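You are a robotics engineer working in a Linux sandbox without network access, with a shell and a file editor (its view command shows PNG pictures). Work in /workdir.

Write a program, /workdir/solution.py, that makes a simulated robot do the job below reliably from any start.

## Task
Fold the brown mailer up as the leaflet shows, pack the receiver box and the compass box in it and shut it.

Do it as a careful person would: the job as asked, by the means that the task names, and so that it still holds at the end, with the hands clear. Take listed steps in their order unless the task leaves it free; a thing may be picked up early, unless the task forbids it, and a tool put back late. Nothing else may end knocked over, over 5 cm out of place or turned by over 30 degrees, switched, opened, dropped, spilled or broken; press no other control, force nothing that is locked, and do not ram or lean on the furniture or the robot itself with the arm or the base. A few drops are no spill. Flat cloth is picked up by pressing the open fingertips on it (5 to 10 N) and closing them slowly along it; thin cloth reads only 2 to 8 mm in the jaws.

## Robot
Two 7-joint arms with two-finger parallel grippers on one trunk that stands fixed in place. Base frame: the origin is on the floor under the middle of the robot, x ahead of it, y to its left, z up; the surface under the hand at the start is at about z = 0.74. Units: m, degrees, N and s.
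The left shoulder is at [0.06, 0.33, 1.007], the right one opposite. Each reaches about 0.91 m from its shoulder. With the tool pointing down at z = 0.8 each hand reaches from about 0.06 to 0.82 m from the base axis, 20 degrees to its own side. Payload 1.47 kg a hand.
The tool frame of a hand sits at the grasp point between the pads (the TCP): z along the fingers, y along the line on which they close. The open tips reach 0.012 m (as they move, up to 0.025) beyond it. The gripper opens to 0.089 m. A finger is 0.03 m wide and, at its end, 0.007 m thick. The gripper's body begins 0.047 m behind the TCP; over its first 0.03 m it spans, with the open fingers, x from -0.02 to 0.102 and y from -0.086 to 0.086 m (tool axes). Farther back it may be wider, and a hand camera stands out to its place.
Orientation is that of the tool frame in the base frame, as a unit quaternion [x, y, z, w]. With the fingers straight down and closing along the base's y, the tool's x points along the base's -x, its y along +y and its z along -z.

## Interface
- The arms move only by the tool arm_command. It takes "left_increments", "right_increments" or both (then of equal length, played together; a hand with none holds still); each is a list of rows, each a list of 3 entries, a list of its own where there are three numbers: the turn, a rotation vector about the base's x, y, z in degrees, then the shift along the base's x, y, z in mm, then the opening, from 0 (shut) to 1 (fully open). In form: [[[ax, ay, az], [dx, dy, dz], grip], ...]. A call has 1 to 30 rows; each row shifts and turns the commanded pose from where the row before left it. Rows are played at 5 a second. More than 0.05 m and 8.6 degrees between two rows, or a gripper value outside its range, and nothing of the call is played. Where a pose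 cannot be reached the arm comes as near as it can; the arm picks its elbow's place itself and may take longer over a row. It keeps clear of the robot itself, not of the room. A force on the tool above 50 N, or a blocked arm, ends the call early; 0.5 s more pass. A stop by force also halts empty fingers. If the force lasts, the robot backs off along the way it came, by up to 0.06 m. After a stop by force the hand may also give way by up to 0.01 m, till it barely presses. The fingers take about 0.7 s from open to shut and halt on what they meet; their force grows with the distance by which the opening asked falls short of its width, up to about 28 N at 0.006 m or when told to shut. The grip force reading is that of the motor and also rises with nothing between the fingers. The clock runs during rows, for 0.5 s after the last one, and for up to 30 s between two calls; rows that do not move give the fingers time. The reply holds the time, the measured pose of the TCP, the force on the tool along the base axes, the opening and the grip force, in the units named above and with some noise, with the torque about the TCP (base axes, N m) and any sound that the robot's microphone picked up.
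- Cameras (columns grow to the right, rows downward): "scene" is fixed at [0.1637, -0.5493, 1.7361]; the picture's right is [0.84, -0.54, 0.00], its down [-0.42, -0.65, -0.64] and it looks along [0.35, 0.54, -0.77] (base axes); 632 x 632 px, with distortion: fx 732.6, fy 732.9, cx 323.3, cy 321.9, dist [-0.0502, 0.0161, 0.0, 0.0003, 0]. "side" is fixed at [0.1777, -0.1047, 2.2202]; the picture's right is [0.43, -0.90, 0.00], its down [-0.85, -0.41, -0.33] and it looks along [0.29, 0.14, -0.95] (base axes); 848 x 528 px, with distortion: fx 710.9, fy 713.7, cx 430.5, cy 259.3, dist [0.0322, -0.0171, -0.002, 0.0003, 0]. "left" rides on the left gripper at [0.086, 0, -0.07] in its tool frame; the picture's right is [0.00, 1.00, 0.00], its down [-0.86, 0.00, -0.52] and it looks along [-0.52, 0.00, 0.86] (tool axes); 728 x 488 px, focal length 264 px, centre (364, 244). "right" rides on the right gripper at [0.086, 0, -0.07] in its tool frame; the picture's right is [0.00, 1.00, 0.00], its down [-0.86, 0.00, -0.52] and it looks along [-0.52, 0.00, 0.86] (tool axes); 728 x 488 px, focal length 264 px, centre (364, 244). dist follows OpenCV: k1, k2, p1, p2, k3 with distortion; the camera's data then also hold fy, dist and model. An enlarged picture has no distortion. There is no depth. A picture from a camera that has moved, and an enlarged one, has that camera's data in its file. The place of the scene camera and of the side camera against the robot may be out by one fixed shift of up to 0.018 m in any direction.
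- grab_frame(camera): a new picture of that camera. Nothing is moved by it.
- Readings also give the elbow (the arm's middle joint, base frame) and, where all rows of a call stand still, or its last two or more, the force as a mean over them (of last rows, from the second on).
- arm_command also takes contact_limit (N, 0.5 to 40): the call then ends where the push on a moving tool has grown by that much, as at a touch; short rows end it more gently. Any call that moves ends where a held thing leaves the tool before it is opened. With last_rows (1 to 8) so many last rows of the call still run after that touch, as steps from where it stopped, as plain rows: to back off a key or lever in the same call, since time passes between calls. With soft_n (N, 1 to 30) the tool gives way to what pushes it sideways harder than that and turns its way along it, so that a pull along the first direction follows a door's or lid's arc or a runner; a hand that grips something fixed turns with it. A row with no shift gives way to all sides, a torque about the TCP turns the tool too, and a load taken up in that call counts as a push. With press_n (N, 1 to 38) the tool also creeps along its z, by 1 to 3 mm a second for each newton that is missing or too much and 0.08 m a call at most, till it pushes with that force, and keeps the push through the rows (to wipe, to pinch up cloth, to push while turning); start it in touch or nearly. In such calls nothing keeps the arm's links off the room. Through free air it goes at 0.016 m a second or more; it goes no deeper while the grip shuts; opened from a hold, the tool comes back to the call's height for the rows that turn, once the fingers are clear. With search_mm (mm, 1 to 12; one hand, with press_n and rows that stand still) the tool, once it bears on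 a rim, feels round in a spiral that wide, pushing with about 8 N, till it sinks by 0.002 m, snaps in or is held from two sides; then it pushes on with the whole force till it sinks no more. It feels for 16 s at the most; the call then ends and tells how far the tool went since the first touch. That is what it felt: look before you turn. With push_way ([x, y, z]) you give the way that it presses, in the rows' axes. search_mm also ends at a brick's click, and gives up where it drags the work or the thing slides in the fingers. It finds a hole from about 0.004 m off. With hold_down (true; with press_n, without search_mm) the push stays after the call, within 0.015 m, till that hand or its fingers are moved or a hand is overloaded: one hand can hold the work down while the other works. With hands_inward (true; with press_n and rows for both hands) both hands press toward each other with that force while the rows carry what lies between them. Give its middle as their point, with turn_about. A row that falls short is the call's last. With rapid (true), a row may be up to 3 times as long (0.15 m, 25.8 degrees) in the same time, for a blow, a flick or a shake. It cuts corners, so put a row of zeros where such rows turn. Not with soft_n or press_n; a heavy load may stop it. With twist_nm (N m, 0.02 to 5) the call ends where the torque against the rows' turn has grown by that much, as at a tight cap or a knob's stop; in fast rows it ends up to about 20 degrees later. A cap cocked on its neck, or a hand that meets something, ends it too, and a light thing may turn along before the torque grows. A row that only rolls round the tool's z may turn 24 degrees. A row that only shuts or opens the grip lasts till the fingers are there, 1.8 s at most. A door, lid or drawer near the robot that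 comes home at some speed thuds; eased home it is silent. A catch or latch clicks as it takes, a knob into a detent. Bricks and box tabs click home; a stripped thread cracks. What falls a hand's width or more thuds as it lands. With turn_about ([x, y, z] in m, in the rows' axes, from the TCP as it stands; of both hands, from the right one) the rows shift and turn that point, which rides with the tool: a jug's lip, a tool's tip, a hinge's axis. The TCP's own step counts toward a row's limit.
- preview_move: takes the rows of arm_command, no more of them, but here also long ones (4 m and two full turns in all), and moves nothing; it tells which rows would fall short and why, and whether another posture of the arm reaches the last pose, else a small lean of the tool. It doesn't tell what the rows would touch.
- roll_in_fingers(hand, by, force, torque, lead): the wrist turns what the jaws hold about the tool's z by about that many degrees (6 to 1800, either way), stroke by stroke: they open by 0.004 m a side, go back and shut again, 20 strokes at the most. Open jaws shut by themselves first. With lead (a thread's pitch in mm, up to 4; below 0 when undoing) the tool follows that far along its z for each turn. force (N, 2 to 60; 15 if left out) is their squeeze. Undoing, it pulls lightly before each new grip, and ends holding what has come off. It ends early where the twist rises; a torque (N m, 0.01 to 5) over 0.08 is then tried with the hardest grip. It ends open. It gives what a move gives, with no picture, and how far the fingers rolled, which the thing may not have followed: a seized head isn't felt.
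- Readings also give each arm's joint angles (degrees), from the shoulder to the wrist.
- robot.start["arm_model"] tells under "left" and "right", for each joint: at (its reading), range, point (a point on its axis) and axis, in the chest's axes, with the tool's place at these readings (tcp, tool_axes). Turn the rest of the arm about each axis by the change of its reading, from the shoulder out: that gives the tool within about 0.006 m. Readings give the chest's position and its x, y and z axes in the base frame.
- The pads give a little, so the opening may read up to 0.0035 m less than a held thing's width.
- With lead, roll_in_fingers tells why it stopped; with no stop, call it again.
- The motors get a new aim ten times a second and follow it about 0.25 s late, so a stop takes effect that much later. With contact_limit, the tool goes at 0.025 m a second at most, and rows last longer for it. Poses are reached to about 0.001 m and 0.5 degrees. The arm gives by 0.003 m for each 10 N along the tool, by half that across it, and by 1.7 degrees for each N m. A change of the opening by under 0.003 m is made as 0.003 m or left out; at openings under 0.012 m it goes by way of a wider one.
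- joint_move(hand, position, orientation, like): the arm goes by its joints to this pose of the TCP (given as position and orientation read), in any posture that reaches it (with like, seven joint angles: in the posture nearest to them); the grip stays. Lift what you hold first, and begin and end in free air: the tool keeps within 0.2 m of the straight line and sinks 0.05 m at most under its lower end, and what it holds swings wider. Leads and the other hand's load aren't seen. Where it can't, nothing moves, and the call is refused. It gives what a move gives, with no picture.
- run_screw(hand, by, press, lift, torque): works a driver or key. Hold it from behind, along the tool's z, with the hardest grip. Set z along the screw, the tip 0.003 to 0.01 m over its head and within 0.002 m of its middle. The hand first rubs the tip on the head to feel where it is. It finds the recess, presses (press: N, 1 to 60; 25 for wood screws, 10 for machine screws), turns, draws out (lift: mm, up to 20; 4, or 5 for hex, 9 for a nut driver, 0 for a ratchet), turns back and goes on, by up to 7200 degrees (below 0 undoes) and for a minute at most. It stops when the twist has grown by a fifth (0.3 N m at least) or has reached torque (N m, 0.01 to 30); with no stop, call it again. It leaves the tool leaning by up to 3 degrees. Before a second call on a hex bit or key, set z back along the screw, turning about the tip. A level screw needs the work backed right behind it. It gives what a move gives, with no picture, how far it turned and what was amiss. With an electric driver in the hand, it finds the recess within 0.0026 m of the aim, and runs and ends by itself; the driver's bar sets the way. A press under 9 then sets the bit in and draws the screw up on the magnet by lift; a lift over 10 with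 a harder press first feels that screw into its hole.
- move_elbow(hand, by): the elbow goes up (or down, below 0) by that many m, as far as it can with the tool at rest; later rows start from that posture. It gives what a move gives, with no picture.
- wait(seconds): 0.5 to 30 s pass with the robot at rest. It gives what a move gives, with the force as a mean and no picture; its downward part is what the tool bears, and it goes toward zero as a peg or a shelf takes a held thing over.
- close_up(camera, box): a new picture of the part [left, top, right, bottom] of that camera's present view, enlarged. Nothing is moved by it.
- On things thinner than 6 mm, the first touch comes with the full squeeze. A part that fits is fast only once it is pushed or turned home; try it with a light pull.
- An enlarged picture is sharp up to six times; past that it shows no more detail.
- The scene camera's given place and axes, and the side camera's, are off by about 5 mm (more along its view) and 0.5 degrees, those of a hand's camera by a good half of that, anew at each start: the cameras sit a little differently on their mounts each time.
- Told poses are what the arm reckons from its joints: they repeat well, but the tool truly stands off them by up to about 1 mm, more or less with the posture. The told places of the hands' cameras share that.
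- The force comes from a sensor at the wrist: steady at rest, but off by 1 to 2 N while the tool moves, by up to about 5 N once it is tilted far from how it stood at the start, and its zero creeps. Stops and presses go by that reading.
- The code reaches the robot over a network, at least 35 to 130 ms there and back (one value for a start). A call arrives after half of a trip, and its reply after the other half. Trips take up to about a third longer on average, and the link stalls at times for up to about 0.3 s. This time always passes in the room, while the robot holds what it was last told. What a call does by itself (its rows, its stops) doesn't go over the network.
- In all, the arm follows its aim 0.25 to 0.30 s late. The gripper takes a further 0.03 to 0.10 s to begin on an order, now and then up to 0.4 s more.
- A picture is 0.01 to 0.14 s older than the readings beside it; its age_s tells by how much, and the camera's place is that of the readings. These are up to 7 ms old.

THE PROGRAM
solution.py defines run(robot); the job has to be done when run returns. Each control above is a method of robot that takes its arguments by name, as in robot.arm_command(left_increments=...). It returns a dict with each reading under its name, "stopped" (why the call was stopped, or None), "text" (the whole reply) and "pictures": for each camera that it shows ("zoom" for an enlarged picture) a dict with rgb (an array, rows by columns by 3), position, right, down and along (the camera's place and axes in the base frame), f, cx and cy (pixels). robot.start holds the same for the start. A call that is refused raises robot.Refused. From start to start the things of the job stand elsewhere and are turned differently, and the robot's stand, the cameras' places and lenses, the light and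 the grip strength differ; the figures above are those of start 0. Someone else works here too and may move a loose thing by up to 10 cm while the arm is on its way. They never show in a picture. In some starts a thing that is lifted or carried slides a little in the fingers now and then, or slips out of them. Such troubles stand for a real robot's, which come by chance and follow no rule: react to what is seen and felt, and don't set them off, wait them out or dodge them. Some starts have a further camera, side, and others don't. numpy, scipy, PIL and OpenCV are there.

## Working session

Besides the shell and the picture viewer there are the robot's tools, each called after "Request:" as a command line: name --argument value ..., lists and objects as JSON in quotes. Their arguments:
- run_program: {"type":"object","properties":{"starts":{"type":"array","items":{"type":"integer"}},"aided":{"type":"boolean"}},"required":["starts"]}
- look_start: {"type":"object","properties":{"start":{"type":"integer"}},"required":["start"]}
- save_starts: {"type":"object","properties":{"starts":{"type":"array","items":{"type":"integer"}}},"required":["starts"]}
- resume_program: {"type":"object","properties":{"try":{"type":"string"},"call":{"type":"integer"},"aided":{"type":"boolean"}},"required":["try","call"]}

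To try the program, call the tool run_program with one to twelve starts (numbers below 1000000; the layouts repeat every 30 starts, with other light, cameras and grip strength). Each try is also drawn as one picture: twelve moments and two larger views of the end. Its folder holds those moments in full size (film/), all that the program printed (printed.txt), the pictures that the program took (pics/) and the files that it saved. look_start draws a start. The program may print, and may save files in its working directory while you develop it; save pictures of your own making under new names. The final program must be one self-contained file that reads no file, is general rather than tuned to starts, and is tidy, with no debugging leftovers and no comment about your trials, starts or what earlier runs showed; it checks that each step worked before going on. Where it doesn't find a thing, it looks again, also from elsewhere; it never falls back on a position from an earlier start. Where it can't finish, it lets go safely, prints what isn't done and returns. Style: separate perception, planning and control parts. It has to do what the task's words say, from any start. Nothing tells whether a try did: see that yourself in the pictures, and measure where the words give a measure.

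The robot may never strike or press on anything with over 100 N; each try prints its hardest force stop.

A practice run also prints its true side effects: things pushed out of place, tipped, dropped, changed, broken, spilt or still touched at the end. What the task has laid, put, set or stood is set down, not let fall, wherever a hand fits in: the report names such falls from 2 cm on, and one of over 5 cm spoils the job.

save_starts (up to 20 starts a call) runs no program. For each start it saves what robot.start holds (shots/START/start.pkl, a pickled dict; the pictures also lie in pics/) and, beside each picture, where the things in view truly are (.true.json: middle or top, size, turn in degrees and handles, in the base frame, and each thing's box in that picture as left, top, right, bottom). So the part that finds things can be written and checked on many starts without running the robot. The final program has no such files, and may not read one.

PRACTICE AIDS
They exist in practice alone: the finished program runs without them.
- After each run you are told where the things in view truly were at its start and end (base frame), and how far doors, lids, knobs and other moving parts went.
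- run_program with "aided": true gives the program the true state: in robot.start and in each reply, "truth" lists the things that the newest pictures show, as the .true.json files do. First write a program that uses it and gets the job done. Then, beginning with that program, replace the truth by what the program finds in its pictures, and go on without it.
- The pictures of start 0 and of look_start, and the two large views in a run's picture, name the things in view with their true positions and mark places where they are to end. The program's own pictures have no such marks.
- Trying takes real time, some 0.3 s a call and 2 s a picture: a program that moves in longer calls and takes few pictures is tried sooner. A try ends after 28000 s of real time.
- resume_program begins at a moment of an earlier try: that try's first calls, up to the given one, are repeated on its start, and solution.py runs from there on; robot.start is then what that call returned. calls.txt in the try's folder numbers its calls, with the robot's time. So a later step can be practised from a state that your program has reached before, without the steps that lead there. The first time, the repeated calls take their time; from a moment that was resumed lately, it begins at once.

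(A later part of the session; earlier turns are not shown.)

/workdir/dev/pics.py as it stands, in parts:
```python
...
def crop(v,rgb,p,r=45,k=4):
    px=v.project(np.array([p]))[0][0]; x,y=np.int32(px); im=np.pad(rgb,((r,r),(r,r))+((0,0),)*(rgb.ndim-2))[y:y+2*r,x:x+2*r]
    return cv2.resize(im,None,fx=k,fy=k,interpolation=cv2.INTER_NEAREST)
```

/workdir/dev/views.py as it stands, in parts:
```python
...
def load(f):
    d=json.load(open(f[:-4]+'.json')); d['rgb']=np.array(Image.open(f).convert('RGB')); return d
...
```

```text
truly, parts that move: brown mailer front wall turns from 90 (shut) to 0 (open) degrees: 0 at the start, 0 to 140.1 on the way, 89.2 at the end; brown mailer left front ear turns from 90 (shut) to 0 (open) degrees: -0 at the start, -10.9 to 150.8 on the way, 89.5 at the end; brown mailer right lid wing turns from 90 (shut) to 0 (open) degrees: 0 at the start, 0 to 147.7 on the way, 89 at the end; brown mailer tuck flap turns from 90 (shut) to 0 (open) degrees: -0 at the start, -0 to 121.2 on the way, 88.4 at the end; brown mailer left outer wall turns from 90 (shut) to 0 (open) degrees: -0 at the start, -0 to 94 on the way, 89.5 at the end; brown mailer lid turns from 90 (shut) to 0 (open) degrees: -0 at the start, -2.6 to 91.2 on the way, 91.2 at the end; brown mailer left wall top turns from 90 (shut) to 0 (open) degrees: -0 at the start, -0 to 99 on the way, 88 at the end; brown mailer right front ear turns from 90 (shut) to 0 (open) degrees: -0 at the start, -10.9 to 151.2 on the way, 89.5 at the end
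Trying to roll the left side wall: the mailer has slid in the fingers.
The mailer is folded, packed and shut.

start 160: the program ran to its end; ended at 1388 s after 607 calls; force stops 0; side effects: none; picture: runs/088_start160/film.png
truly, at the start (base frame, m): brown mailer middle [0.451, -0.001, 0.741], turned -102.0 degrees; receiver box middle [0.549, 0.267, 0.748], turned 141.0 degrees; brown mailer inside top [0.455, -0.002, 0.743], turned -102.0 degrees; compass box middle [0.529, -0.313, 0.748], turned 0.0 degrees; brown mailer left inner wall middle [0.491, 0.183, 0.741], turned to 0.0 degrees (shut 90.0, open 0.0); brown mailer left wall top middle [0.484, 0.151, 0.741], turned to 0.0 degrees (shut 90.0, open 0.0); brown mailer right lid wing middle [0.596, -0.139, 0.741], turned to 0.0 degrees (shut 90.0, open 0.0); brown mailer right back ear middle [0.509, -0.131, 0.741], turned to 0.0 degrees (shut 90.0, open 0.0); brown mailer left outer wall middle [0.477, 0.119, 0.741], turned to -0.0 degrees (shut 90.0, open 0.0); brown mailer left front ear middle [0.393, 0.129, 0.741], turned to -0.0 degrees (shut 90.0, open 0.0); brown mailer right inner wall middle [0.41, -0.185, 0.741], turned to 0.0 degrees (shut 90.0, open 0.0); brown mailer left back ear middle [0.558, 0.093, 0.741], turned to 0.0 degrees (shut 90.0, open 0.0); brown mailer right wall top middle [0.417, -0.153, 0.741], turned to 0.0 degrees (shut 90.0, open 0.0); brown mailer right outer wall middle [0.424, -0.121, 0.741], turned to -0.0 degrees (shut 90.0, open 0.0); brown mailer lid middle [0.617, -0.037, 0.741], turned to -0.0 degrees (shut 90.0, open 0.0); brown mailer back wall middle [0.535, -0.019, 0.741], turned to -0.0 degrees (shut 90.0, open 0.0)
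truly, at the end (base frame, m): brown mailer middle [0.513, 0.044, 0.741], turned -91.0 degrees; receiver box middle [0.51, 0.076, 0.751], turned -1.0 degrees; brown mailer inside top [0.517, 0.044, 0.743], turned -91.0 degrees; compass box middle [0.511, 0.017, 0.751], turned 179.0 degrees; brown mailer left wall top middle [0.514, 0.135, 0.801], turned to 87.3 degrees (shut 90.0, open 0.0); brown mailer left front ear middle [0.482, 0.135, 0.77], turned to 89.5 degrees (shut 90.0, open 0.0); brown mailer left outer wall middle [0.514, 0.138, 0.771], turned to 89.5 degrees (shut 90.0, open 0.0); brown mailer left inner wall middle [0.514, 0.131, 0.772], turned to 92.0 degrees (shut 90.0, open 0.0); brown mailer left lid wing middle [0.514, 0.127, 0.777], turned to 89.0 degrees (shut 90.0, open 0.0); brown mailer left back ear middle [0.545, 0.134, 0.769], turned to 89.5 degrees (shut 90.0, open 0.0); ball bearing middle [0.695, -0.555, 0.763], turned -90.0 degrees; brown mailer right wall top middle [0.511, -0.046, 0.801], turned to 89.6 degrees (shut 90.0, open 0.0); brown mailer lid middle [0.513, 0.044, 0.798], turned to 91.2 degrees (shut 90.0, open 0.0); brown mailer front wall middle [0.456, 0.045, 0.771], turned to 89.3 degrees (shut 90.0, open 0.0); brown mailer tuck flap middle [0.459, 0.045, 0.77], turned to 88.3 degrees (shut 90.0, open 0.0); brown mailer right front ear middle [0.48, -0.045, 0.77], turned to 89.5 degrees (shut 90.0, open 0.0)
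truly, parts that move: brown mailer left inner wall turns from 90 (shut) to 0 (open) degrees: 0 at the start, 0 to 106.9 on the way, 92 at the end; brown mailer left wall top turns from 90 (shut) to 0 (open) degrees: 0 at the start, 0 to 98.7 on the way, 87.3 at the end; brown mailer right lid wing turns from 90 (shut) to 0 (open) degrees: 0 at the start, 0 to 148.7 on the way, 89 at the end; brown mailer right back ear turns from 90 (shut) to 0 (open) degrees: 0 at the start, -13.4 to 152.1 on the way, 89.5 at the end; brown mailer left outer wall turns from 90 (shut) to 0 (open) degrees: -0 at the start, -0 to 93.5 on the way, 89.5 at the end; brown mailer left front ear turns from 90 (shut) to 0 (open) degrees: -0 at the start, -13.6 to 151.4 on the way, 89.5 at the end; brown mailer right inner wall turns from 90 (shut) to 0 (open) degrees: 0 at the start, 0 to 107.8 on the way, 89.7 at the end; brown mailer left back ear turns from 90 (shut) to 0 (open) degrees: 0 at the start, -13.4 to 149.2 on the way, 89.5 at the end
The mailer is folded, packed and shut.

start 162: the program ran to its end; ended at 1391 s after 587 calls; force stops 0; side effects: none; picture: runs/088_start162/film.png
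truly, at the start (base frame, m): brown mailer middle [0.577, -0.115, 0.741], turned 31.0 degrees; receiver box middle [0.643, 0.324, 0.748], turned -11.0 degrees; brown mailer inside top [0.574, -0.112, 0.743], turned 31.0 degrees; compass box middle [0.6, -0.392, 0.748], turned 44.0 degrees; brown mailer tuck flap middle [0.446, 0.099, 0.741], turned to -0.0 degrees (shut 90.0, open 0.0); brown mailer left inner wall middle [0.416, -0.213, 0.741], turned to -0.0 degrees (shut 90.0, open 0.0); brown mailer left wall top middle [0.444, -0.197, 0.741], turned to -0.0 degrees (shut 90.0, open 0.0); brown mailer left outer wall middle [0.472, -0.179, 0.741], turned to -0.0 degrees (shut 90.0, open 0.0); brown mailer lid middle [0.488, 0.03, 0.741], turned to -0.0 degrees (shut 90.0, open 0.0); brown mailer left front ear middle [0.523, -0.247, 0.741], turned to -0.0 degrees (shut 90.0, open 0.0); brown mailer right lid wing middle [0.576, 0.085, 0.741], turned to 0.0 degrees (shut 90.0, open 0.0); brown mailer left back ear middle [0.434, -0.103, 0.741], turned to 0.0 degrees (shut 90.0, open 0.0); brown mailer left lid wing middle [0.399, -0.023, 0.741], turned to 0.0 degrees (shut 90.0, open 0.0); brown mailer back wall middle [0.532, -0.042, 0.741], turned to -0.0 degrees (shut 90.0, open 0.0); brown mailer right back ear middle [0.63, 0.017, 0.741], turned to 0.0 degrees (shut 90.0, open 0.0); brown mailer front wall middle [0.621, -0.189, 0.741], turned to 0.0 degrees (shut 90.0, open 0.0)
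truly, at the end (base frame, m): brown mailer middle [0.519, -0.041, 0.741], turned -90.0 degrees; receiver box middle [0.519, -0.008, 0.751], turned -179.0 degrees; brown mailer inside top [0.523, -0.041, 0.743], turned -90.0 degrees; compass box middle [0.515, -0.073, 0.751], turned 179.0 degrees; brown mailer right wall top middle [0.52, -0.131, 0.801], turned to 87.1 degrees (shut 90.0, open 0.0); brown mailer right front ear middle [0.488, -0.131, 0.77], turned to 89.5 degrees (shut 90.0, open 0.0); brown mailer right outer wall middle [0.52, -0.134, 0.771], turned to 89.5 degrees (shut 90.0, open 0.0); brown mailer right inner wall middle [0.52, -0.127, 0.772], turned to 92.2 degrees (shut 90.0, open 0.0); brown mailer right lid wing middle [0.52, -0.123, 0.777], turned to 89.0 degrees (shut 90.0, open 0.0); brown mailer right back ear middle [0.551, -0.131, 0.769], turned to 89.5 degrees (shut 90.0, open 0.0); brown mailer left wall top middle [0.519, 0.049, 0.801], turned to 89.0 degrees (shut 90.0, open 0.0); brown mailer lid middle [0.52, -0.041, 0.798], turned to 91.2 degrees (shut 90.0, open 0.0); brown mailer left front ear middle [0.487, 0.049, 0.77], turned to 89.5 degrees (shut 90.0, open 0.0); brown mailer left outer wall middle [0.519, 0.053, 0.771], turned to 89.5 degrees (shut 90.0, open 0.0); brown mailer front wall middle [0.463, -0.041, 0.771], turned to 89.2 degrees (shut 90.0, open 0.0); brown mailer tuck flap middle [0.466, -0.041, 0.77], turned to 88.4 degrees (shut 90.0, open 0.0)
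truly, parts that move: brown mailer tuck flap turns from 90 (shut) to 0 (open) degrees: -0 at the start, -0.4 to 121.7 on the way, 88.4 at the end; brown mailer left inner wall turns from 90 (shut) to 0 (open) degrees: -0 at the start, -0 to 108.3 on the way, 90.3 at the end; brown mailer left wall top turns from 90 (shut) to 0 (open) degrees: -0 at the start, -0 to 99 on the way, 89 at the end; brown mailer left outer wall turns from 90 (shut) to 0 (open) degrees: -0 at the start, -0 to 94 on the way, 89.5 at the end; brown mailer lid turns from 90 (shut) to 0 (open) degrees: -0 at the start, -2.1 to 91.2 on the way, 91.2 at the end; brown mailer left front ear turns from 90 (shut) to 0 (open) degrees: -0 at the start, -9.7 to 152.2 on the way, 89.5 at the end; brown mailer right lid wing turns from 90 (shut) to 0 (open) degrees: 0 at the start, 0 to 146.1 on the way, 89 at the end; brown mailer left back ear turns from 90 (shut) to 0 (open) degrees: 0 at the start, -13.8 to 150.1 on the way, 89.5 at the end
The mailer is folded, packed and shut.

start 166: the program ran to its end; ended at 1432 s after 634 calls; force stops 0; side effects: none; picture: runs/088_start166/film.png
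truly, at the start (base frame, m): brown mailer middle [0.535, -0.164, 0.741], turned -19.0 degrees; receiver box middle [0.546, 0.268, 0.748], turned -92.0 degrees; brown mailer inside top [0.536, -0.16, 0.743], turned -19.0 degrees; compass box middle [0.552, -0.41, 0.748], turned -15.0 degrees; brown mailer front wall middle [0.507, -0.245, 0.741], turned to 0.0 degrees (shut 90.0, open 0.0); brown mailer left front ear middle [0.398, -0.207, 0.741], turned to -0.0 degrees (shut 90.0, open 0.0); brown mailer right front ear middle [0.616, -0.282, 0.741], turned to -0.0 degrees (shut 90.0, open 0.0); brown mailer left lid wing middle [0.493, 0.032, 0.741], turned to 0.0 degrees (shut 90.0, open 0.0); brown mailer left outer wall middle [0.418, -0.124, 0.741], turned to -0.0 degrees (shut 90.0, open 0.0); brown mailer left back ear middle [0.454, -0.047, 0.741], turned to 0.0 degrees (shut 90.0, open 0.0); brown mailer right outer wall middle [0.651, -0.204, 0.741], turned to -0.0 degrees (shut 90.0, open 0.0); brown mailer tuck flap middle [0.617, 0.073, 0.741], turned to -0.0 degrees (shut 90.0, open 0.0); brown mailer left wall top middle [0.387, -0.113, 0.741], turned to -0.0 degrees (shut 90.0, open 0.0); brown mailer lid middle [0.59, -0.003, 0.741], turned to -0.0 degrees (shut 90.0, open 0.0); brown mailer right wall top middle [0.682, -0.215, 0.741], turned to 0.0 degrees (shut 90.0, open 0.0); brown mailer left inner wall middle [0.357, -0.103, 0.741], turned to -0.0 degrees (shut 90.0, open 0.0)
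truly, at the end (base frame, m): brown mailer middle [0.507, -0.001, 0.741], turned -90.0 degrees; receiver box middle [0.505, 0.03, 0.751], turned -180.0 degrees; brown mailer inside top [0.511, -0.001, 0.743], turned -90.0 degrees; compass box middle [0.504, -0.033, 0.751], turned 89.0 degrees; brown mailer right wall top middle [0.506, -0.091, 0.801], turned to 88.4 degrees (shut 90.0, open 0.0); brown mailer left wall top middle [0.507, 0.089, 0.801], turned to 87.7 degrees (shut 90.0, open 0.0); brown mailer right front ear middle [0.474, -0.091, 0.77], turned to 89.5 degrees (shut 90.0, open 0.0); brown mailer left front ear middle [0.475, 0.089, 0.77], turned to 89.5 degrees (shut 90.0, open 0.0); brown mailer right outer wall middle [0.506, -0.095, 0.771], turned to 89.5 degrees (shut 90.0, open 0.0); brown mailer left outer wall middle [0.507, 0.092, 0.771], turned to 89.5 degrees (shut 90.0, open 0.0); brown mailer right inner wall middle [0.506, -0.088, 0.772], turned to 90.9 degrees (shut 90.0, open 0.0); brown mailer right lid wing middle [0.506, -0.084, 0.777], turned to 88.9 degrees (shut 90.0, open 0.0); brown mailer left inner wall middle [0.507, 0.085, 0.772], turned to 91.6 degrees (shut 90.0, open 0.0); brown mailer left lid wing middle [0.507, 0.081, 0.777], turned to 88.9 degrees (shut 90.0, open 0.0); brown mailer right back ear middle [0.537, -0.092, 0.769], turned to 89.5 degrees (shut 90.0, open 0.0); brown mailer left back ear middle [0.538, 0.089, 0.769], turned to 89.5 degrees (shut 90.0, open 0.0)
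truly, parts that move: brown mailer front wall turns from 90 (shut) to 0 (open) degrees: 0 at the start, 0 to 141.5 on the way, 89.2 at the end; brown mailer left front ear turns from 90 (shut) to 0 (open) degrees: -0 at the start, -13.8 to 152.8 on the way, 89.5 at the end; brown mailer right front ear turns from 90 (shut) to 0 (open) degrees: -0 at the start, -13.8 to 152.6 on the way, 89.5 at the end; brown mailer left lid wing turns from 90 (shut) to 0 (open) degrees: 0 at the start, -21.6 to 145 on the way, 88.9 at the end; brown mailer left outer wall turns from 90 (shut) to 0 (open) degrees: -0 at the start, -0 to 93.9 on the way, 89.5 at the end; brown mailer left back ear turns from 90 (shut) to 0 (open) degrees: 0 at the start, -16 to 148.7 on the way, 89.5 at the end; brown mailer right outer wall turns from 90 (shut) to 0 (open) degrees: -0 at the start, -0 to 90.4 on the way, 89.5 at the end; brown mailer tuck flap turns from 90 (shut) to 0 (open) degrees: -0 at the start, -1.3 to 118.7 on the way, 89 at the end
The mailer is folded, packed and shut.

start 168: the program ran to its end; ended at 1417 s after 603 calls; force stops 0; side effects: none; picture: runs/088_start168/film.png
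truly, at the start (base frame, m): brown mailer middle [0.55, -0.076, 0.741], turned -9.0 degrees; receiver box middle [0.556, 0.267, 0.748], turned -15.0 degrees; brown mailer inside top [0.551, -0.072, 0.743], turned -9.0 degrees; compass box middle [0.592, -0.363, 0.748], turned -57.0 degrees; brown mailer front wall middle [0.536, -0.161, 0.741], turned to 0.0 degrees (shut 90.0, open 0.0); brown mailer left front ear middle [0.423, -0.142, 0.741], turned to -0.0 degrees (shut 90.0, open 0.0); brown mailer left lid wing middle [0.475, 0.109, 0.741], turned to 0.0 degrees (shut 90.0, open 0.0); brown mailer right front ear middle [0.65, -0.178, 0.741], turned to -0.0 degrees (shut 90.0, open 0.0); brown mailer left back ear middle [0.45, 0.025, 0.741], turned to 0.0 degrees (shut 90.0, open 0.0); brown mailer tuck flap middle [0.59, 0.172, 0.741], turned to -0.0 degrees (shut 90.0, open 0.0); brown mailer lid middle [0.577, 0.092, 0.741], turned to -0.0 degrees (shut 90.0, open 0.0); brown mailer left outer wall middle [0.429, -0.057, 0.741], turned to -0.0 degrees (shut 90.0, open 0.0); brown mailer left wall top middle [0.396, -0.052, 0.741], turned to -0.0 degrees (shut 90.0, open 0.0); brown mailer back wall middle [0.564, 0.009, 0.741], turned to -0.0 degrees (shut 90.0, open 0.0); brown mailer right outer wall middle [0.671, -0.096, 0.741], turned to -0.0 degrees (shut 90.0, open 0.0); brown mailer left inner wall middle [0.364, -0.046, 0.741], turned to -0.0 degrees (shut 90.0, open 0.0)
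truly, at the end (base frame, m): brown mailer middle [0.512, 0.001, 0.741], turned -89.0 degrees; receiver box middle [0.512, 0.035, 0.751], turned -179.0 degrees; brown mailer inside top [0.516, 0.001, 0.743], turned -89.0 degrees; compass box middle [0.512, -0.03, 0.751], turned 1.0 degrees; brown mailer left wall top middle [0.511, 0.091, 0.801], turned to 88.6 degrees (shut 90.0, open 0.0); brown mailer right wall top middle [0.513, -0.089, 0.8], turned to 90.5 degrees (shut 90.0, open 0.0); brown mailer left front ear middle [0.479, 0.091, 0.77], turned to 89.5 degrees (shut 90.0, open 0.0); brown mailer right front ear middle [0.481, -0.09, 0.77], turned to 89.5 degrees (shut 90.0, open 0.0); brown mailer left outer wall middle [0.511, 0.094, 0.771], turned to 89.5 degrees (shut 90.0, open 0.0); brown mailer right outer wall middle [0.513, -0.093, 0.771], turned to 89.5 degrees (shut 90.0, open 0.0); brown mailer left inner wall middle [0.511, 0.087, 0.772], turned to 90.7 degrees (shut 90.0, open 0.0); brown mailer left lid wing middle [0.511, 0.083, 0.777], turned to 89.0 degrees (shut 90.0, open 0.0); brown mailer right inner wall middle [0.513, -0.085, 0.771], turned to 88.8 degrees (shut 90.0, open 0.0); brown mailer right lid wing middle [0.514, -0.081, 0.777], turned to 89.0 degrees (shut 90.0, open 0.0); brown mailer left back ear middle [0.542, 0.091, 0.769], turned to 89.5 degrees (shut 90.0, open 0.0); brown mailer right back ear middle [0.544, -0.089, 0.769], turned to 89.5 degrees (shut 90.0, open 0.0)
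truly, parts that move: brown mailer front wall turns from 90 (shut) to 0 (open) degrees: 0 at the start, 0 to 141.7 on the way, 89.2 at the end; brown mailer left front ear turns from 90 (shut) to 0 (open) degrees: -0 at the start, -14.3 to 149.5 on the way, 89.5 at the end; brown mailer left lid wing turns from 90 (shut) to 0 (open) degrees: 0 at the start, -23.5 to 146.2 on the way, 89 at the end; brown mailer right front ear turns from 90 (shut) to 0 (open) degrees: -0 at the start, -14.3 to 151.6 on the way, 89.5 at the end; brown mailer left back ear turns from 90 (shut) to 0 (open) degrees: 0 at the start, -12.4 to 150.7 on the way, 89.5 at the end; brown mailer tuck flap turns from 90 (shut) to 0 (open) degrees: -0 at the start, -0 to 119.7 on the way, 88.4 at the end; brown mailer lid turns from 90 (shut) to 0 (open) degrees: -0 at the start, -2.8 to 91.2 on the way, 91.2 at the end; brown mailer left outer wall turns from 90 (shut) to 0 (open) degrees: -0 at the start, -0 to 94.2 on the way, 89.5 at the end
The mailer is folded, packed and shut.

start 169: the program ran to its end; ended at 1455 s after 603 calls; force stops 0; side effects: none; picture: runs/088_start169/film.png
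truly, at the start (base frame, m): brown mailer middle [0.545, 0.12, 0.741], turned 0.0 degrees; receiver box middle [0.574, 0.463, 0.748], turned -81.0 degrees; brown mailer inside top [0.545, 0.124, 0.743], turned 0.0 degrees; compass box middle [0.615, -0.21, 0.748], turned 70.0 degrees; brown mailer left lid wing middle [0.441, 0.291, 0.741], turned to 0.0 degrees (shut 90.0, open 0.0); brown mailer front wall middle [0.545, 0.034, 0.741], turned to 0.0 degrees (shut 90.0, open 0.0); brown mailer left back ear middle [0.43, 0.205, 0.741], turned to 0.0 degrees (shut 90.0, open 0.0); brown mailer left front ear middle [0.43, 0.035, 0.741], turned to -0.0 degrees (shut 90.0, open 0.0); brown mailer left wall top middle [0.389, 0.12, 0.741], turned to -0.0 degrees (shut 90.0, open 0.0); brown mailer left inner wall middle [0.357, 0.12, 0.741], turned to -0.0 degrees (shut 90.0, open 0.0); brown mailer left outer wall middle [0.422, 0.12, 0.741], turned to -0.0 degrees (shut 90.0, open 0.0); brown mailer lid middle [0.545, 0.291, 0.741], turned to -0.0 degrees (shut 90.0, open 0.0); brown mailer right front ear middle [0.66, 0.036, 0.741], turned to -0.0 degrees (shut 90.0, open 0.0); brown mailer back wall middle [0.545, 0.206, 0.741], turned to -0.0 degrees (shut 90.0, open 0.0); brown mailer tuck flap middle [0.545, 0.371, 0.741], turned to -0.0 degrees (shut 90.0, open 0.0); brown mailer right outer wall middle [0.668, 0.12, 0.741], turned to -0.0 degrees (shut 90.0, open 0.0)
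truly, at the end (base frame, m): brown mailer middle [0.509, 0.072, 0.741], turned -90.0 degrees; receiver box middle [0.506, 0.106, 0.751], turned 180.0 degrees; brown mailer inside top [0.513, 0.072, 0.743], turned -90.0 degrees; compass box middle [0.508, 0.041, 0.751], turned 179.0 degrees; brown mailer left wall top middle [0.51, 0.162, 0.801], turned to 87.3 degrees (shut 90.0, open 0.0); brown mailer left front ear middle [0.478, 0.162, 0.77], turned to 89.5 degrees (shut 90.0, open 0.0); brown mailer left outer wall middle [0.51, 0.166, 0.771], turned to 89.5 degrees (shut 90.0, open 0.0); brown mailer left lid wing middle [0.51, 0.154, 0.777], turned to 89.0 degrees (shut 90.0, open 0.0); brown mailer left inner wall middle [0.51, 0.158, 0.772], turned to 92.0 degrees (shut 90.0, open 0.0); brown mailer left back ear middle [0.541, 0.162, 0.769], turned to 89.5 degrees (shut 90.0, open 0.0); brown mailer lid middle [0.51, 0.072, 0.798], turned to 91.2 degrees (shut 90.0, open 0.0); brown mailer front wall middle [0.452, 0.072, 0.771], turned to 89.3 degrees (shut 90.0, open 0.0); brown mailer tuck flap middle [0.455, 0.072, 0.77], turned to 88.3 degrees (shut 90.0, open 0.0); ball bearing middle [0.745, -0.405, 0.763], turned -90.0 degrees; ball bearing middle [0.745, -0.51, 0.763], turned -90.0 degrees; brown mailer back wall middle [0.565, 0.072, 0.771], turned to 91.1 degrees (shut 90.0, open 0.0)
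truly, parts that move: brown mailer left lid wing turns from 90 (shut) to 0 (open) degrees: 0 at the start, -21.1 to 143.2 on the way, 89 at the end; brown mailer front wall turns from 90 (shut) to 0 (open) degrees: 0 at the start, 0 to 141.5 on the way, 89.3 at the end; brown mailer left back ear turns from 90 (shut) to 0 (open) degrees: 0 at the start, -14.2 to 148 on the way, 89.5 at the end; brown mailer left front ear turns from 90 (shut) to 0 (open) degrees: -0 at the start, -13.9 to 150.9 on the way, 89.5 at the end; brown mailer left wall top turns from 90 (shut) to 0 (open) degrees: -0 at the start, -0 to 99 on the way, 87.3 at the end; brown mailer left inner wall turns from 90 (shut) to 0 (open) degrees: -0 at the start, -0 to 109.5 on the way, 92 at the end; brown mailer left outer wall turns from 90 (shut) to 0 (open) degrees: -0 at the start, -0 to 93.3 on the way, 89.5 at the end; brown mailer lid turns from 90 (shut) to 0 (open) degrees: -0 at the start, -2.7 to 91.2 on the way, 91.2 at the end
The mailer is folded, packed and shut.

start 170: the program ran to its end; ended at 1435 s after 602 calls; force stops 0; side effects: none; picture: runs/088_start170/film.png
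truly, at the start (base frame, m): brown mailer middle [0.528, -0.028, 0.741], turned 13.0 degrees; receiver box middle [0.564, 0.258, 0.748], turned 123.0 degrees; brown mailer inside top [0.527, -0.024, 0.743], turned 13.0 degrees; compass box middle [0.499, -0.367, 0.748], turned 51.0 degrees; brown mailer tuck flap middle [0.473, 0.217, 0.741], turned to -0.0 degrees (shut 90.0, open 0.0); brown mailer lid middle [0.49, 0.139, 0.741], turned to -0.0 degrees (shut 90.0, open 0.0); brown mailer right lid wing middle [0.591, 0.162, 0.741], turned to 0.0 degrees (shut 90.0, open 0.0); brown mailer left front ear middle [0.434, -0.136, 0.741], turned to -0.0 degrees (shut 90.0, open 0.0); brown mailer left lid wing middle [0.389, 0.117, 0.741], turned to 0.0 degrees (shut 90.0, open 0.0); brown mailer back wall middle [0.509, 0.056, 0.741], turned to -0.0 degrees (shut 90.0, open 0.0); brown mailer left wall top middle [0.376, -0.062, 0.741], turned to -0.0 degrees (shut 90.0, open 0.0); brown mailer left outer wall middle [0.408, -0.055, 0.741], turned to -0.0 degrees (shut 90.0, open 0.0); brown mailer left inner wall middle [0.344, -0.069, 0.741], turned to -0.0 degrees (shut 90.0, open 0.0); brown mailer front wall middle [0.547, -0.111, 0.741], turned to 0.0 degrees (shut 90.0, open 0.0); brown mailer right back ear middle [0.621, 0.08, 0.741], turned to 0.0 degrees (shut 90.0, open 0.0); brown mailer left back ear middle [0.397, 0.03, 0.741], turned to 0.0 degrees (shut 90.0, open 0.0)
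truly, at the end (base frame, m): brown mailer middle [0.509, -0.002, 0.741], turned -93.0 degrees; receiver box middle [0.51, 0.033, 0.751], turned -3.0 degrees; brown mailer inside top [0.513, -0.002, 0.743], turned -93.0 degrees; compass box middle [0.503, -0.031, 0.751], turned 176.0 degrees; brown mailer right wall top middle [0.505, -0.092, 0.801], turned to 88.8 degrees (shut 90.0, open 0.0); brown mailer left wall top middle [0.514, 0.089, 0.801], turned to 87.6 degrees (shut 90.0, open 0.0); brown mailer right front ear middle [0.473, -0.09, 0.77], turned to 89.5 degrees (shut 90.0, open 0.0); brown mailer right outer wall middle [0.504, -0.095, 0.771], turned to 89.5 degrees (shut 90.0, open 0.0); brown mailer left front ear middle [0.483, 0.09, 0.77], turned to 89.5 degrees (shut 90.0, open 0.0); brown mailer left outer wall middle [0.515, 0.092, 0.771], turned to 89.5 degrees (shut 90.0, open 0.0); brown mailer right lid wing middle [0.505, -0.084, 0.778], turned to 88.9 degrees (shut 90.0, open 0.0); brown mailer right inner wall middle [0.505, -0.088, 0.772], turned to 90.5 degrees (shut 90.0, open 0.0); brown mailer left lid wing middle [0.514, 0.081, 0.778], turned to 88.9 degrees (shut 90.0, open 0.0); brown mailer left inner wall middle [0.514, 0.085, 0.772], turned to 91.7 degrees (shut 90.0, open 0.0); brown mailer right back ear middle [0.535, -0.093, 0.769], turned to 89.5 degrees (shut 90.0, open 0.0); brown mailer left back ear middle [0.545, 0.087, 0.769], turned to 89.5 degrees (shut 90.0, open 0.0)
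truly, parts that move: brown mailer tuck flap turns from 90 (shut) to 0 (open) degrees: -0 at the start, -0.1 to 123.9 on the way, 89.4 at the end; brown mailer lid turns from 90 (shut) to 0 (open) degrees: -0 at the start, -2.6 to 90.2 on the way, 90.2 at the end; brown mailer right lid wing turns from 90 (shut) to 0 (open) degrees: 0 at the start, 0 to 146.1 on the way, 88.9 at the end; brown mailer left front ear turns from 90 (shut) to 0 (open) degrees: -0 at the start, -9.7 to 151 on the way, 89.5 at the end; brown mailer left lid wing turns from 90 (shut) to 0 (open) degrees: 0 at the start, -23 to 143.9 on the way, 88.9 at the end; brown mailer back wall turns from 90 (shut) to 0 (open) degrees: -0 at the start, -0 to 143 on the way, 91.1 at the end; brown mailer left wall top turns from 90 (shut) to 0 (open) degrees: -0 at the start, -0 to 98.7 on the way, 87.6 at the end; brown mailer left outer wall turns from 90 (shut) to 0 (open) degrees: -0 at the start, -0 to 93.4 on the way, 89.5 at the end
The mailer is folded, packed and shut.
```

```bash
cd /workdir && ls runs/087_start135/pics | grep png | sort -n | tr '\n' ' '
```

```text
000_left.png 000_right.png 000_scene.png 000_side.png 005_left.png 010_right.png 015_left.png 019_left.png 024_right.png 028_right.png 032_right.png 036_right.png 053_right.png 057_right.png 073_left.png 100_left.png 120_right.png 133_right.png 136_right.png 144_left.png 200_right.png 216_right.png 221_right.png 233_left.png 248_left.png 263_left.png 274_left.png 286_right.png 300_right.png 314_right.png 330_left.png 361_left.png 381_left.png 393_left.png 404_right.png 428_right.png 448_right.png 460_left.png 465_left.png 468_left.png 481_right.png 490_left.png 495_left.png 498_left.png 519_left.png 527_right.png 532_right.png 535_right.png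 557_right.png 562_right.png 573_left.png 592_left.png 606_left.png 617_left.png 628_right.png 642_right.png 661_right.png 685_right.png 
```

```bash
cd /workdir && cmp solution.py final_v3.py && echo same && wc -l solution.py && ls -d */ | head -30 && ls -d tries/088* 2>/dev/null | head -20; find . -maxdepth 2 -name '088*' | head -20
```

```text
same
1748 solution.py
__pycache__/
dev/
pics/
runs/
shots/
src/
src_bak1/
src_bak58/
src_bak61/
src_bak64/
src_bak72/
src_bak77/
start0/
./runs/088_start168
./runs/088_start160
./runs/088_start156
./runs/088_start153
./runs/088_start152
./runs/088_start169
./runs/088_start170
./runs/088_start166
./runs/088_start162
./runs/088_start158
./runs/088_start159
./runs/088_start154
```

```bash
cd /workdir && python3 - <<'E'
import glob,os
from PIL import Image, ImageDraw
ds=sorted(glob.glob('runs/088_start*'))
W,H=450,354
m=Image.new('RGB',(W*4,H*3))
for i,d in enumerate(ds):
    f=sorted(glob.glob(d+'/pics/*_right.png'),key=lambda p:int(os.path.basename(p).split('_')[0]))[-1]
    im=Image.open(f).convert('RGB').crop((200,90,500,326)).resize((W,H),Image.LANCZOS)
    ImageDraw.Draw(im).text((5,5),d.split('/')[-1]+' '+os.path.basename(f),fill=(255,0,0))
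    m.paste(im,((i%4)*W,(i//4)*H))
m.save('dev/m088.png')
E
ls runs/087_start135/pics | sed -n 1,200p | tr '\n' ' '; cat runs/087_start135/printed.txt
```

```text
000_left.json 000_left.png 000_right.json 000_right.png 000_scene.json 000_scene.png 000_side.json 000_side.png 005_left.json 005_left.png 010_right.json 010_right.png 015_left.json 015_left.png 019_left.json 019_left.png 024_right.json 024_right.png 028_right.json 028_right.png 032_right.json 032_right.png 036_right.json 036_right.png 053_right.json 053_right.png 057_right.json 057_right.png 073_left.json 073_left.png 100_left.json 100_left.png 120_right.json 120_right.png 133_right.json 133_right.png 136_right.json 136_right.png 144_left.json 144_left.png 200_right.json 200_right.png 216_right.json 216_right.png 221_right.json 221_right.png 233_left.json 233_left.png 248_left.json 248_left.png 263_left.json 263_left.png 274_left.json 274_left.png 286_right.json 286_right.png 300_right.json 300_right.png 314_right.json 314_right.png 330_left.json 330_left.png 361_left.json 361_left.png 381_left.json 381_left.png 393_left.json 393_left.png 404_right.json 404_right.png 428_right.json 428_right.png 448_right.json 448_right.png 460_left.json 460_left.png 465_left.json 465_left.png 468_left.json 468_left.png 481_right.json 481_right.png 490_left.json 490_left.png 495_left.json 495_left.png 498_left.json 498_left.png 519_left.json 519_left.png 527_right.json 527_right.png 532_right.json 532_right.png 535_right.json 535_right.png 557_right.json 557_right.png 562_right.json 562_right.png 573_left.json 573_left.png 592_left.json 592_left.png 606_left.json 606_left.png 617_left.json 617_left.png 628_right.json 628_right.png 642_right.json 642_right.png 661_right.json 661_right.png 685_right.json 685_right.png Trying to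 pack the receiver box: the left jaws shut to 0.0 mm.
The mailer is folded, packed and shut.
```

View /workdir/dev/m088.png

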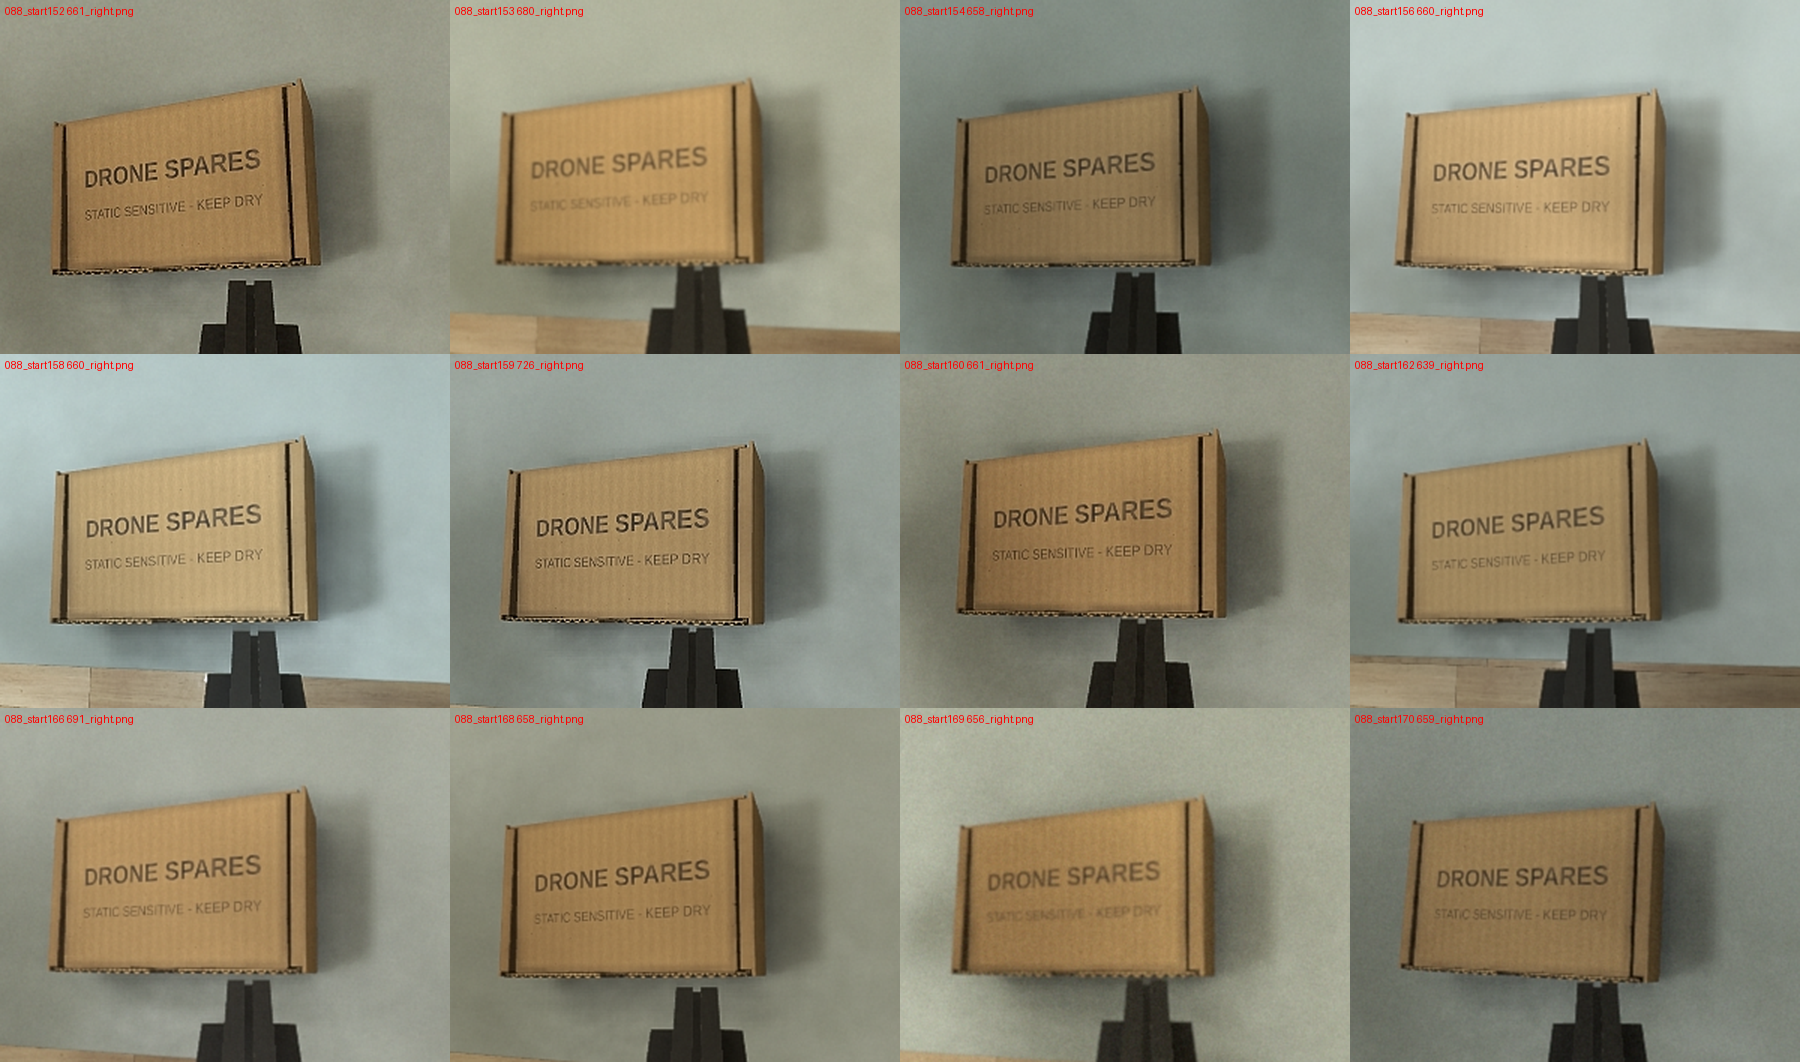

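```bash
cd /workdir && python3 - <<'E'
from PIL import Image, ImageDraw
fs=['460','465','468','490','495','498']
m=Image.new('RGB',(600*3,402*2))
for i,n in enumerate(fs):
    im=Image.open(f'runs/087_start135/pics/{n}_left.png').convert('RGB').resize((600,402))
    ImageDraw.Draw(im).text((5,5),n,fill=(255,0,0))
    m.paste(im,((i%3)*600,(i//3)*402))
m.save('dev/m135.png')
import json
for n in fs:
    j=json.load(open(f'runs/087_start135/pics/{n}_left.json'))
    print(n,j.get('position'),j.get('along'))
E
```

```text
460 [0.4542, 0.1026, 1.0397] [0.0975, -0.2894, -0.9523]
465 [0.4571, 0.3367, 1.0287] [-0.0992, -0.0002, -0.9951]
468 [0.4278, 0.2726, 0.9377] [0.3533, 0.3805, -0.8546]
490 [0.4543, 0.1023, 1.0397] [0.0962, -0.2866, -0.9532]
495 [0.4573, 0.3359, 1.0301] [-0.1014, -0.002, -0.9949]
498 [0.37, 0.3275, 0.9384] [0.3914, 0.3349, -0.8572]
```

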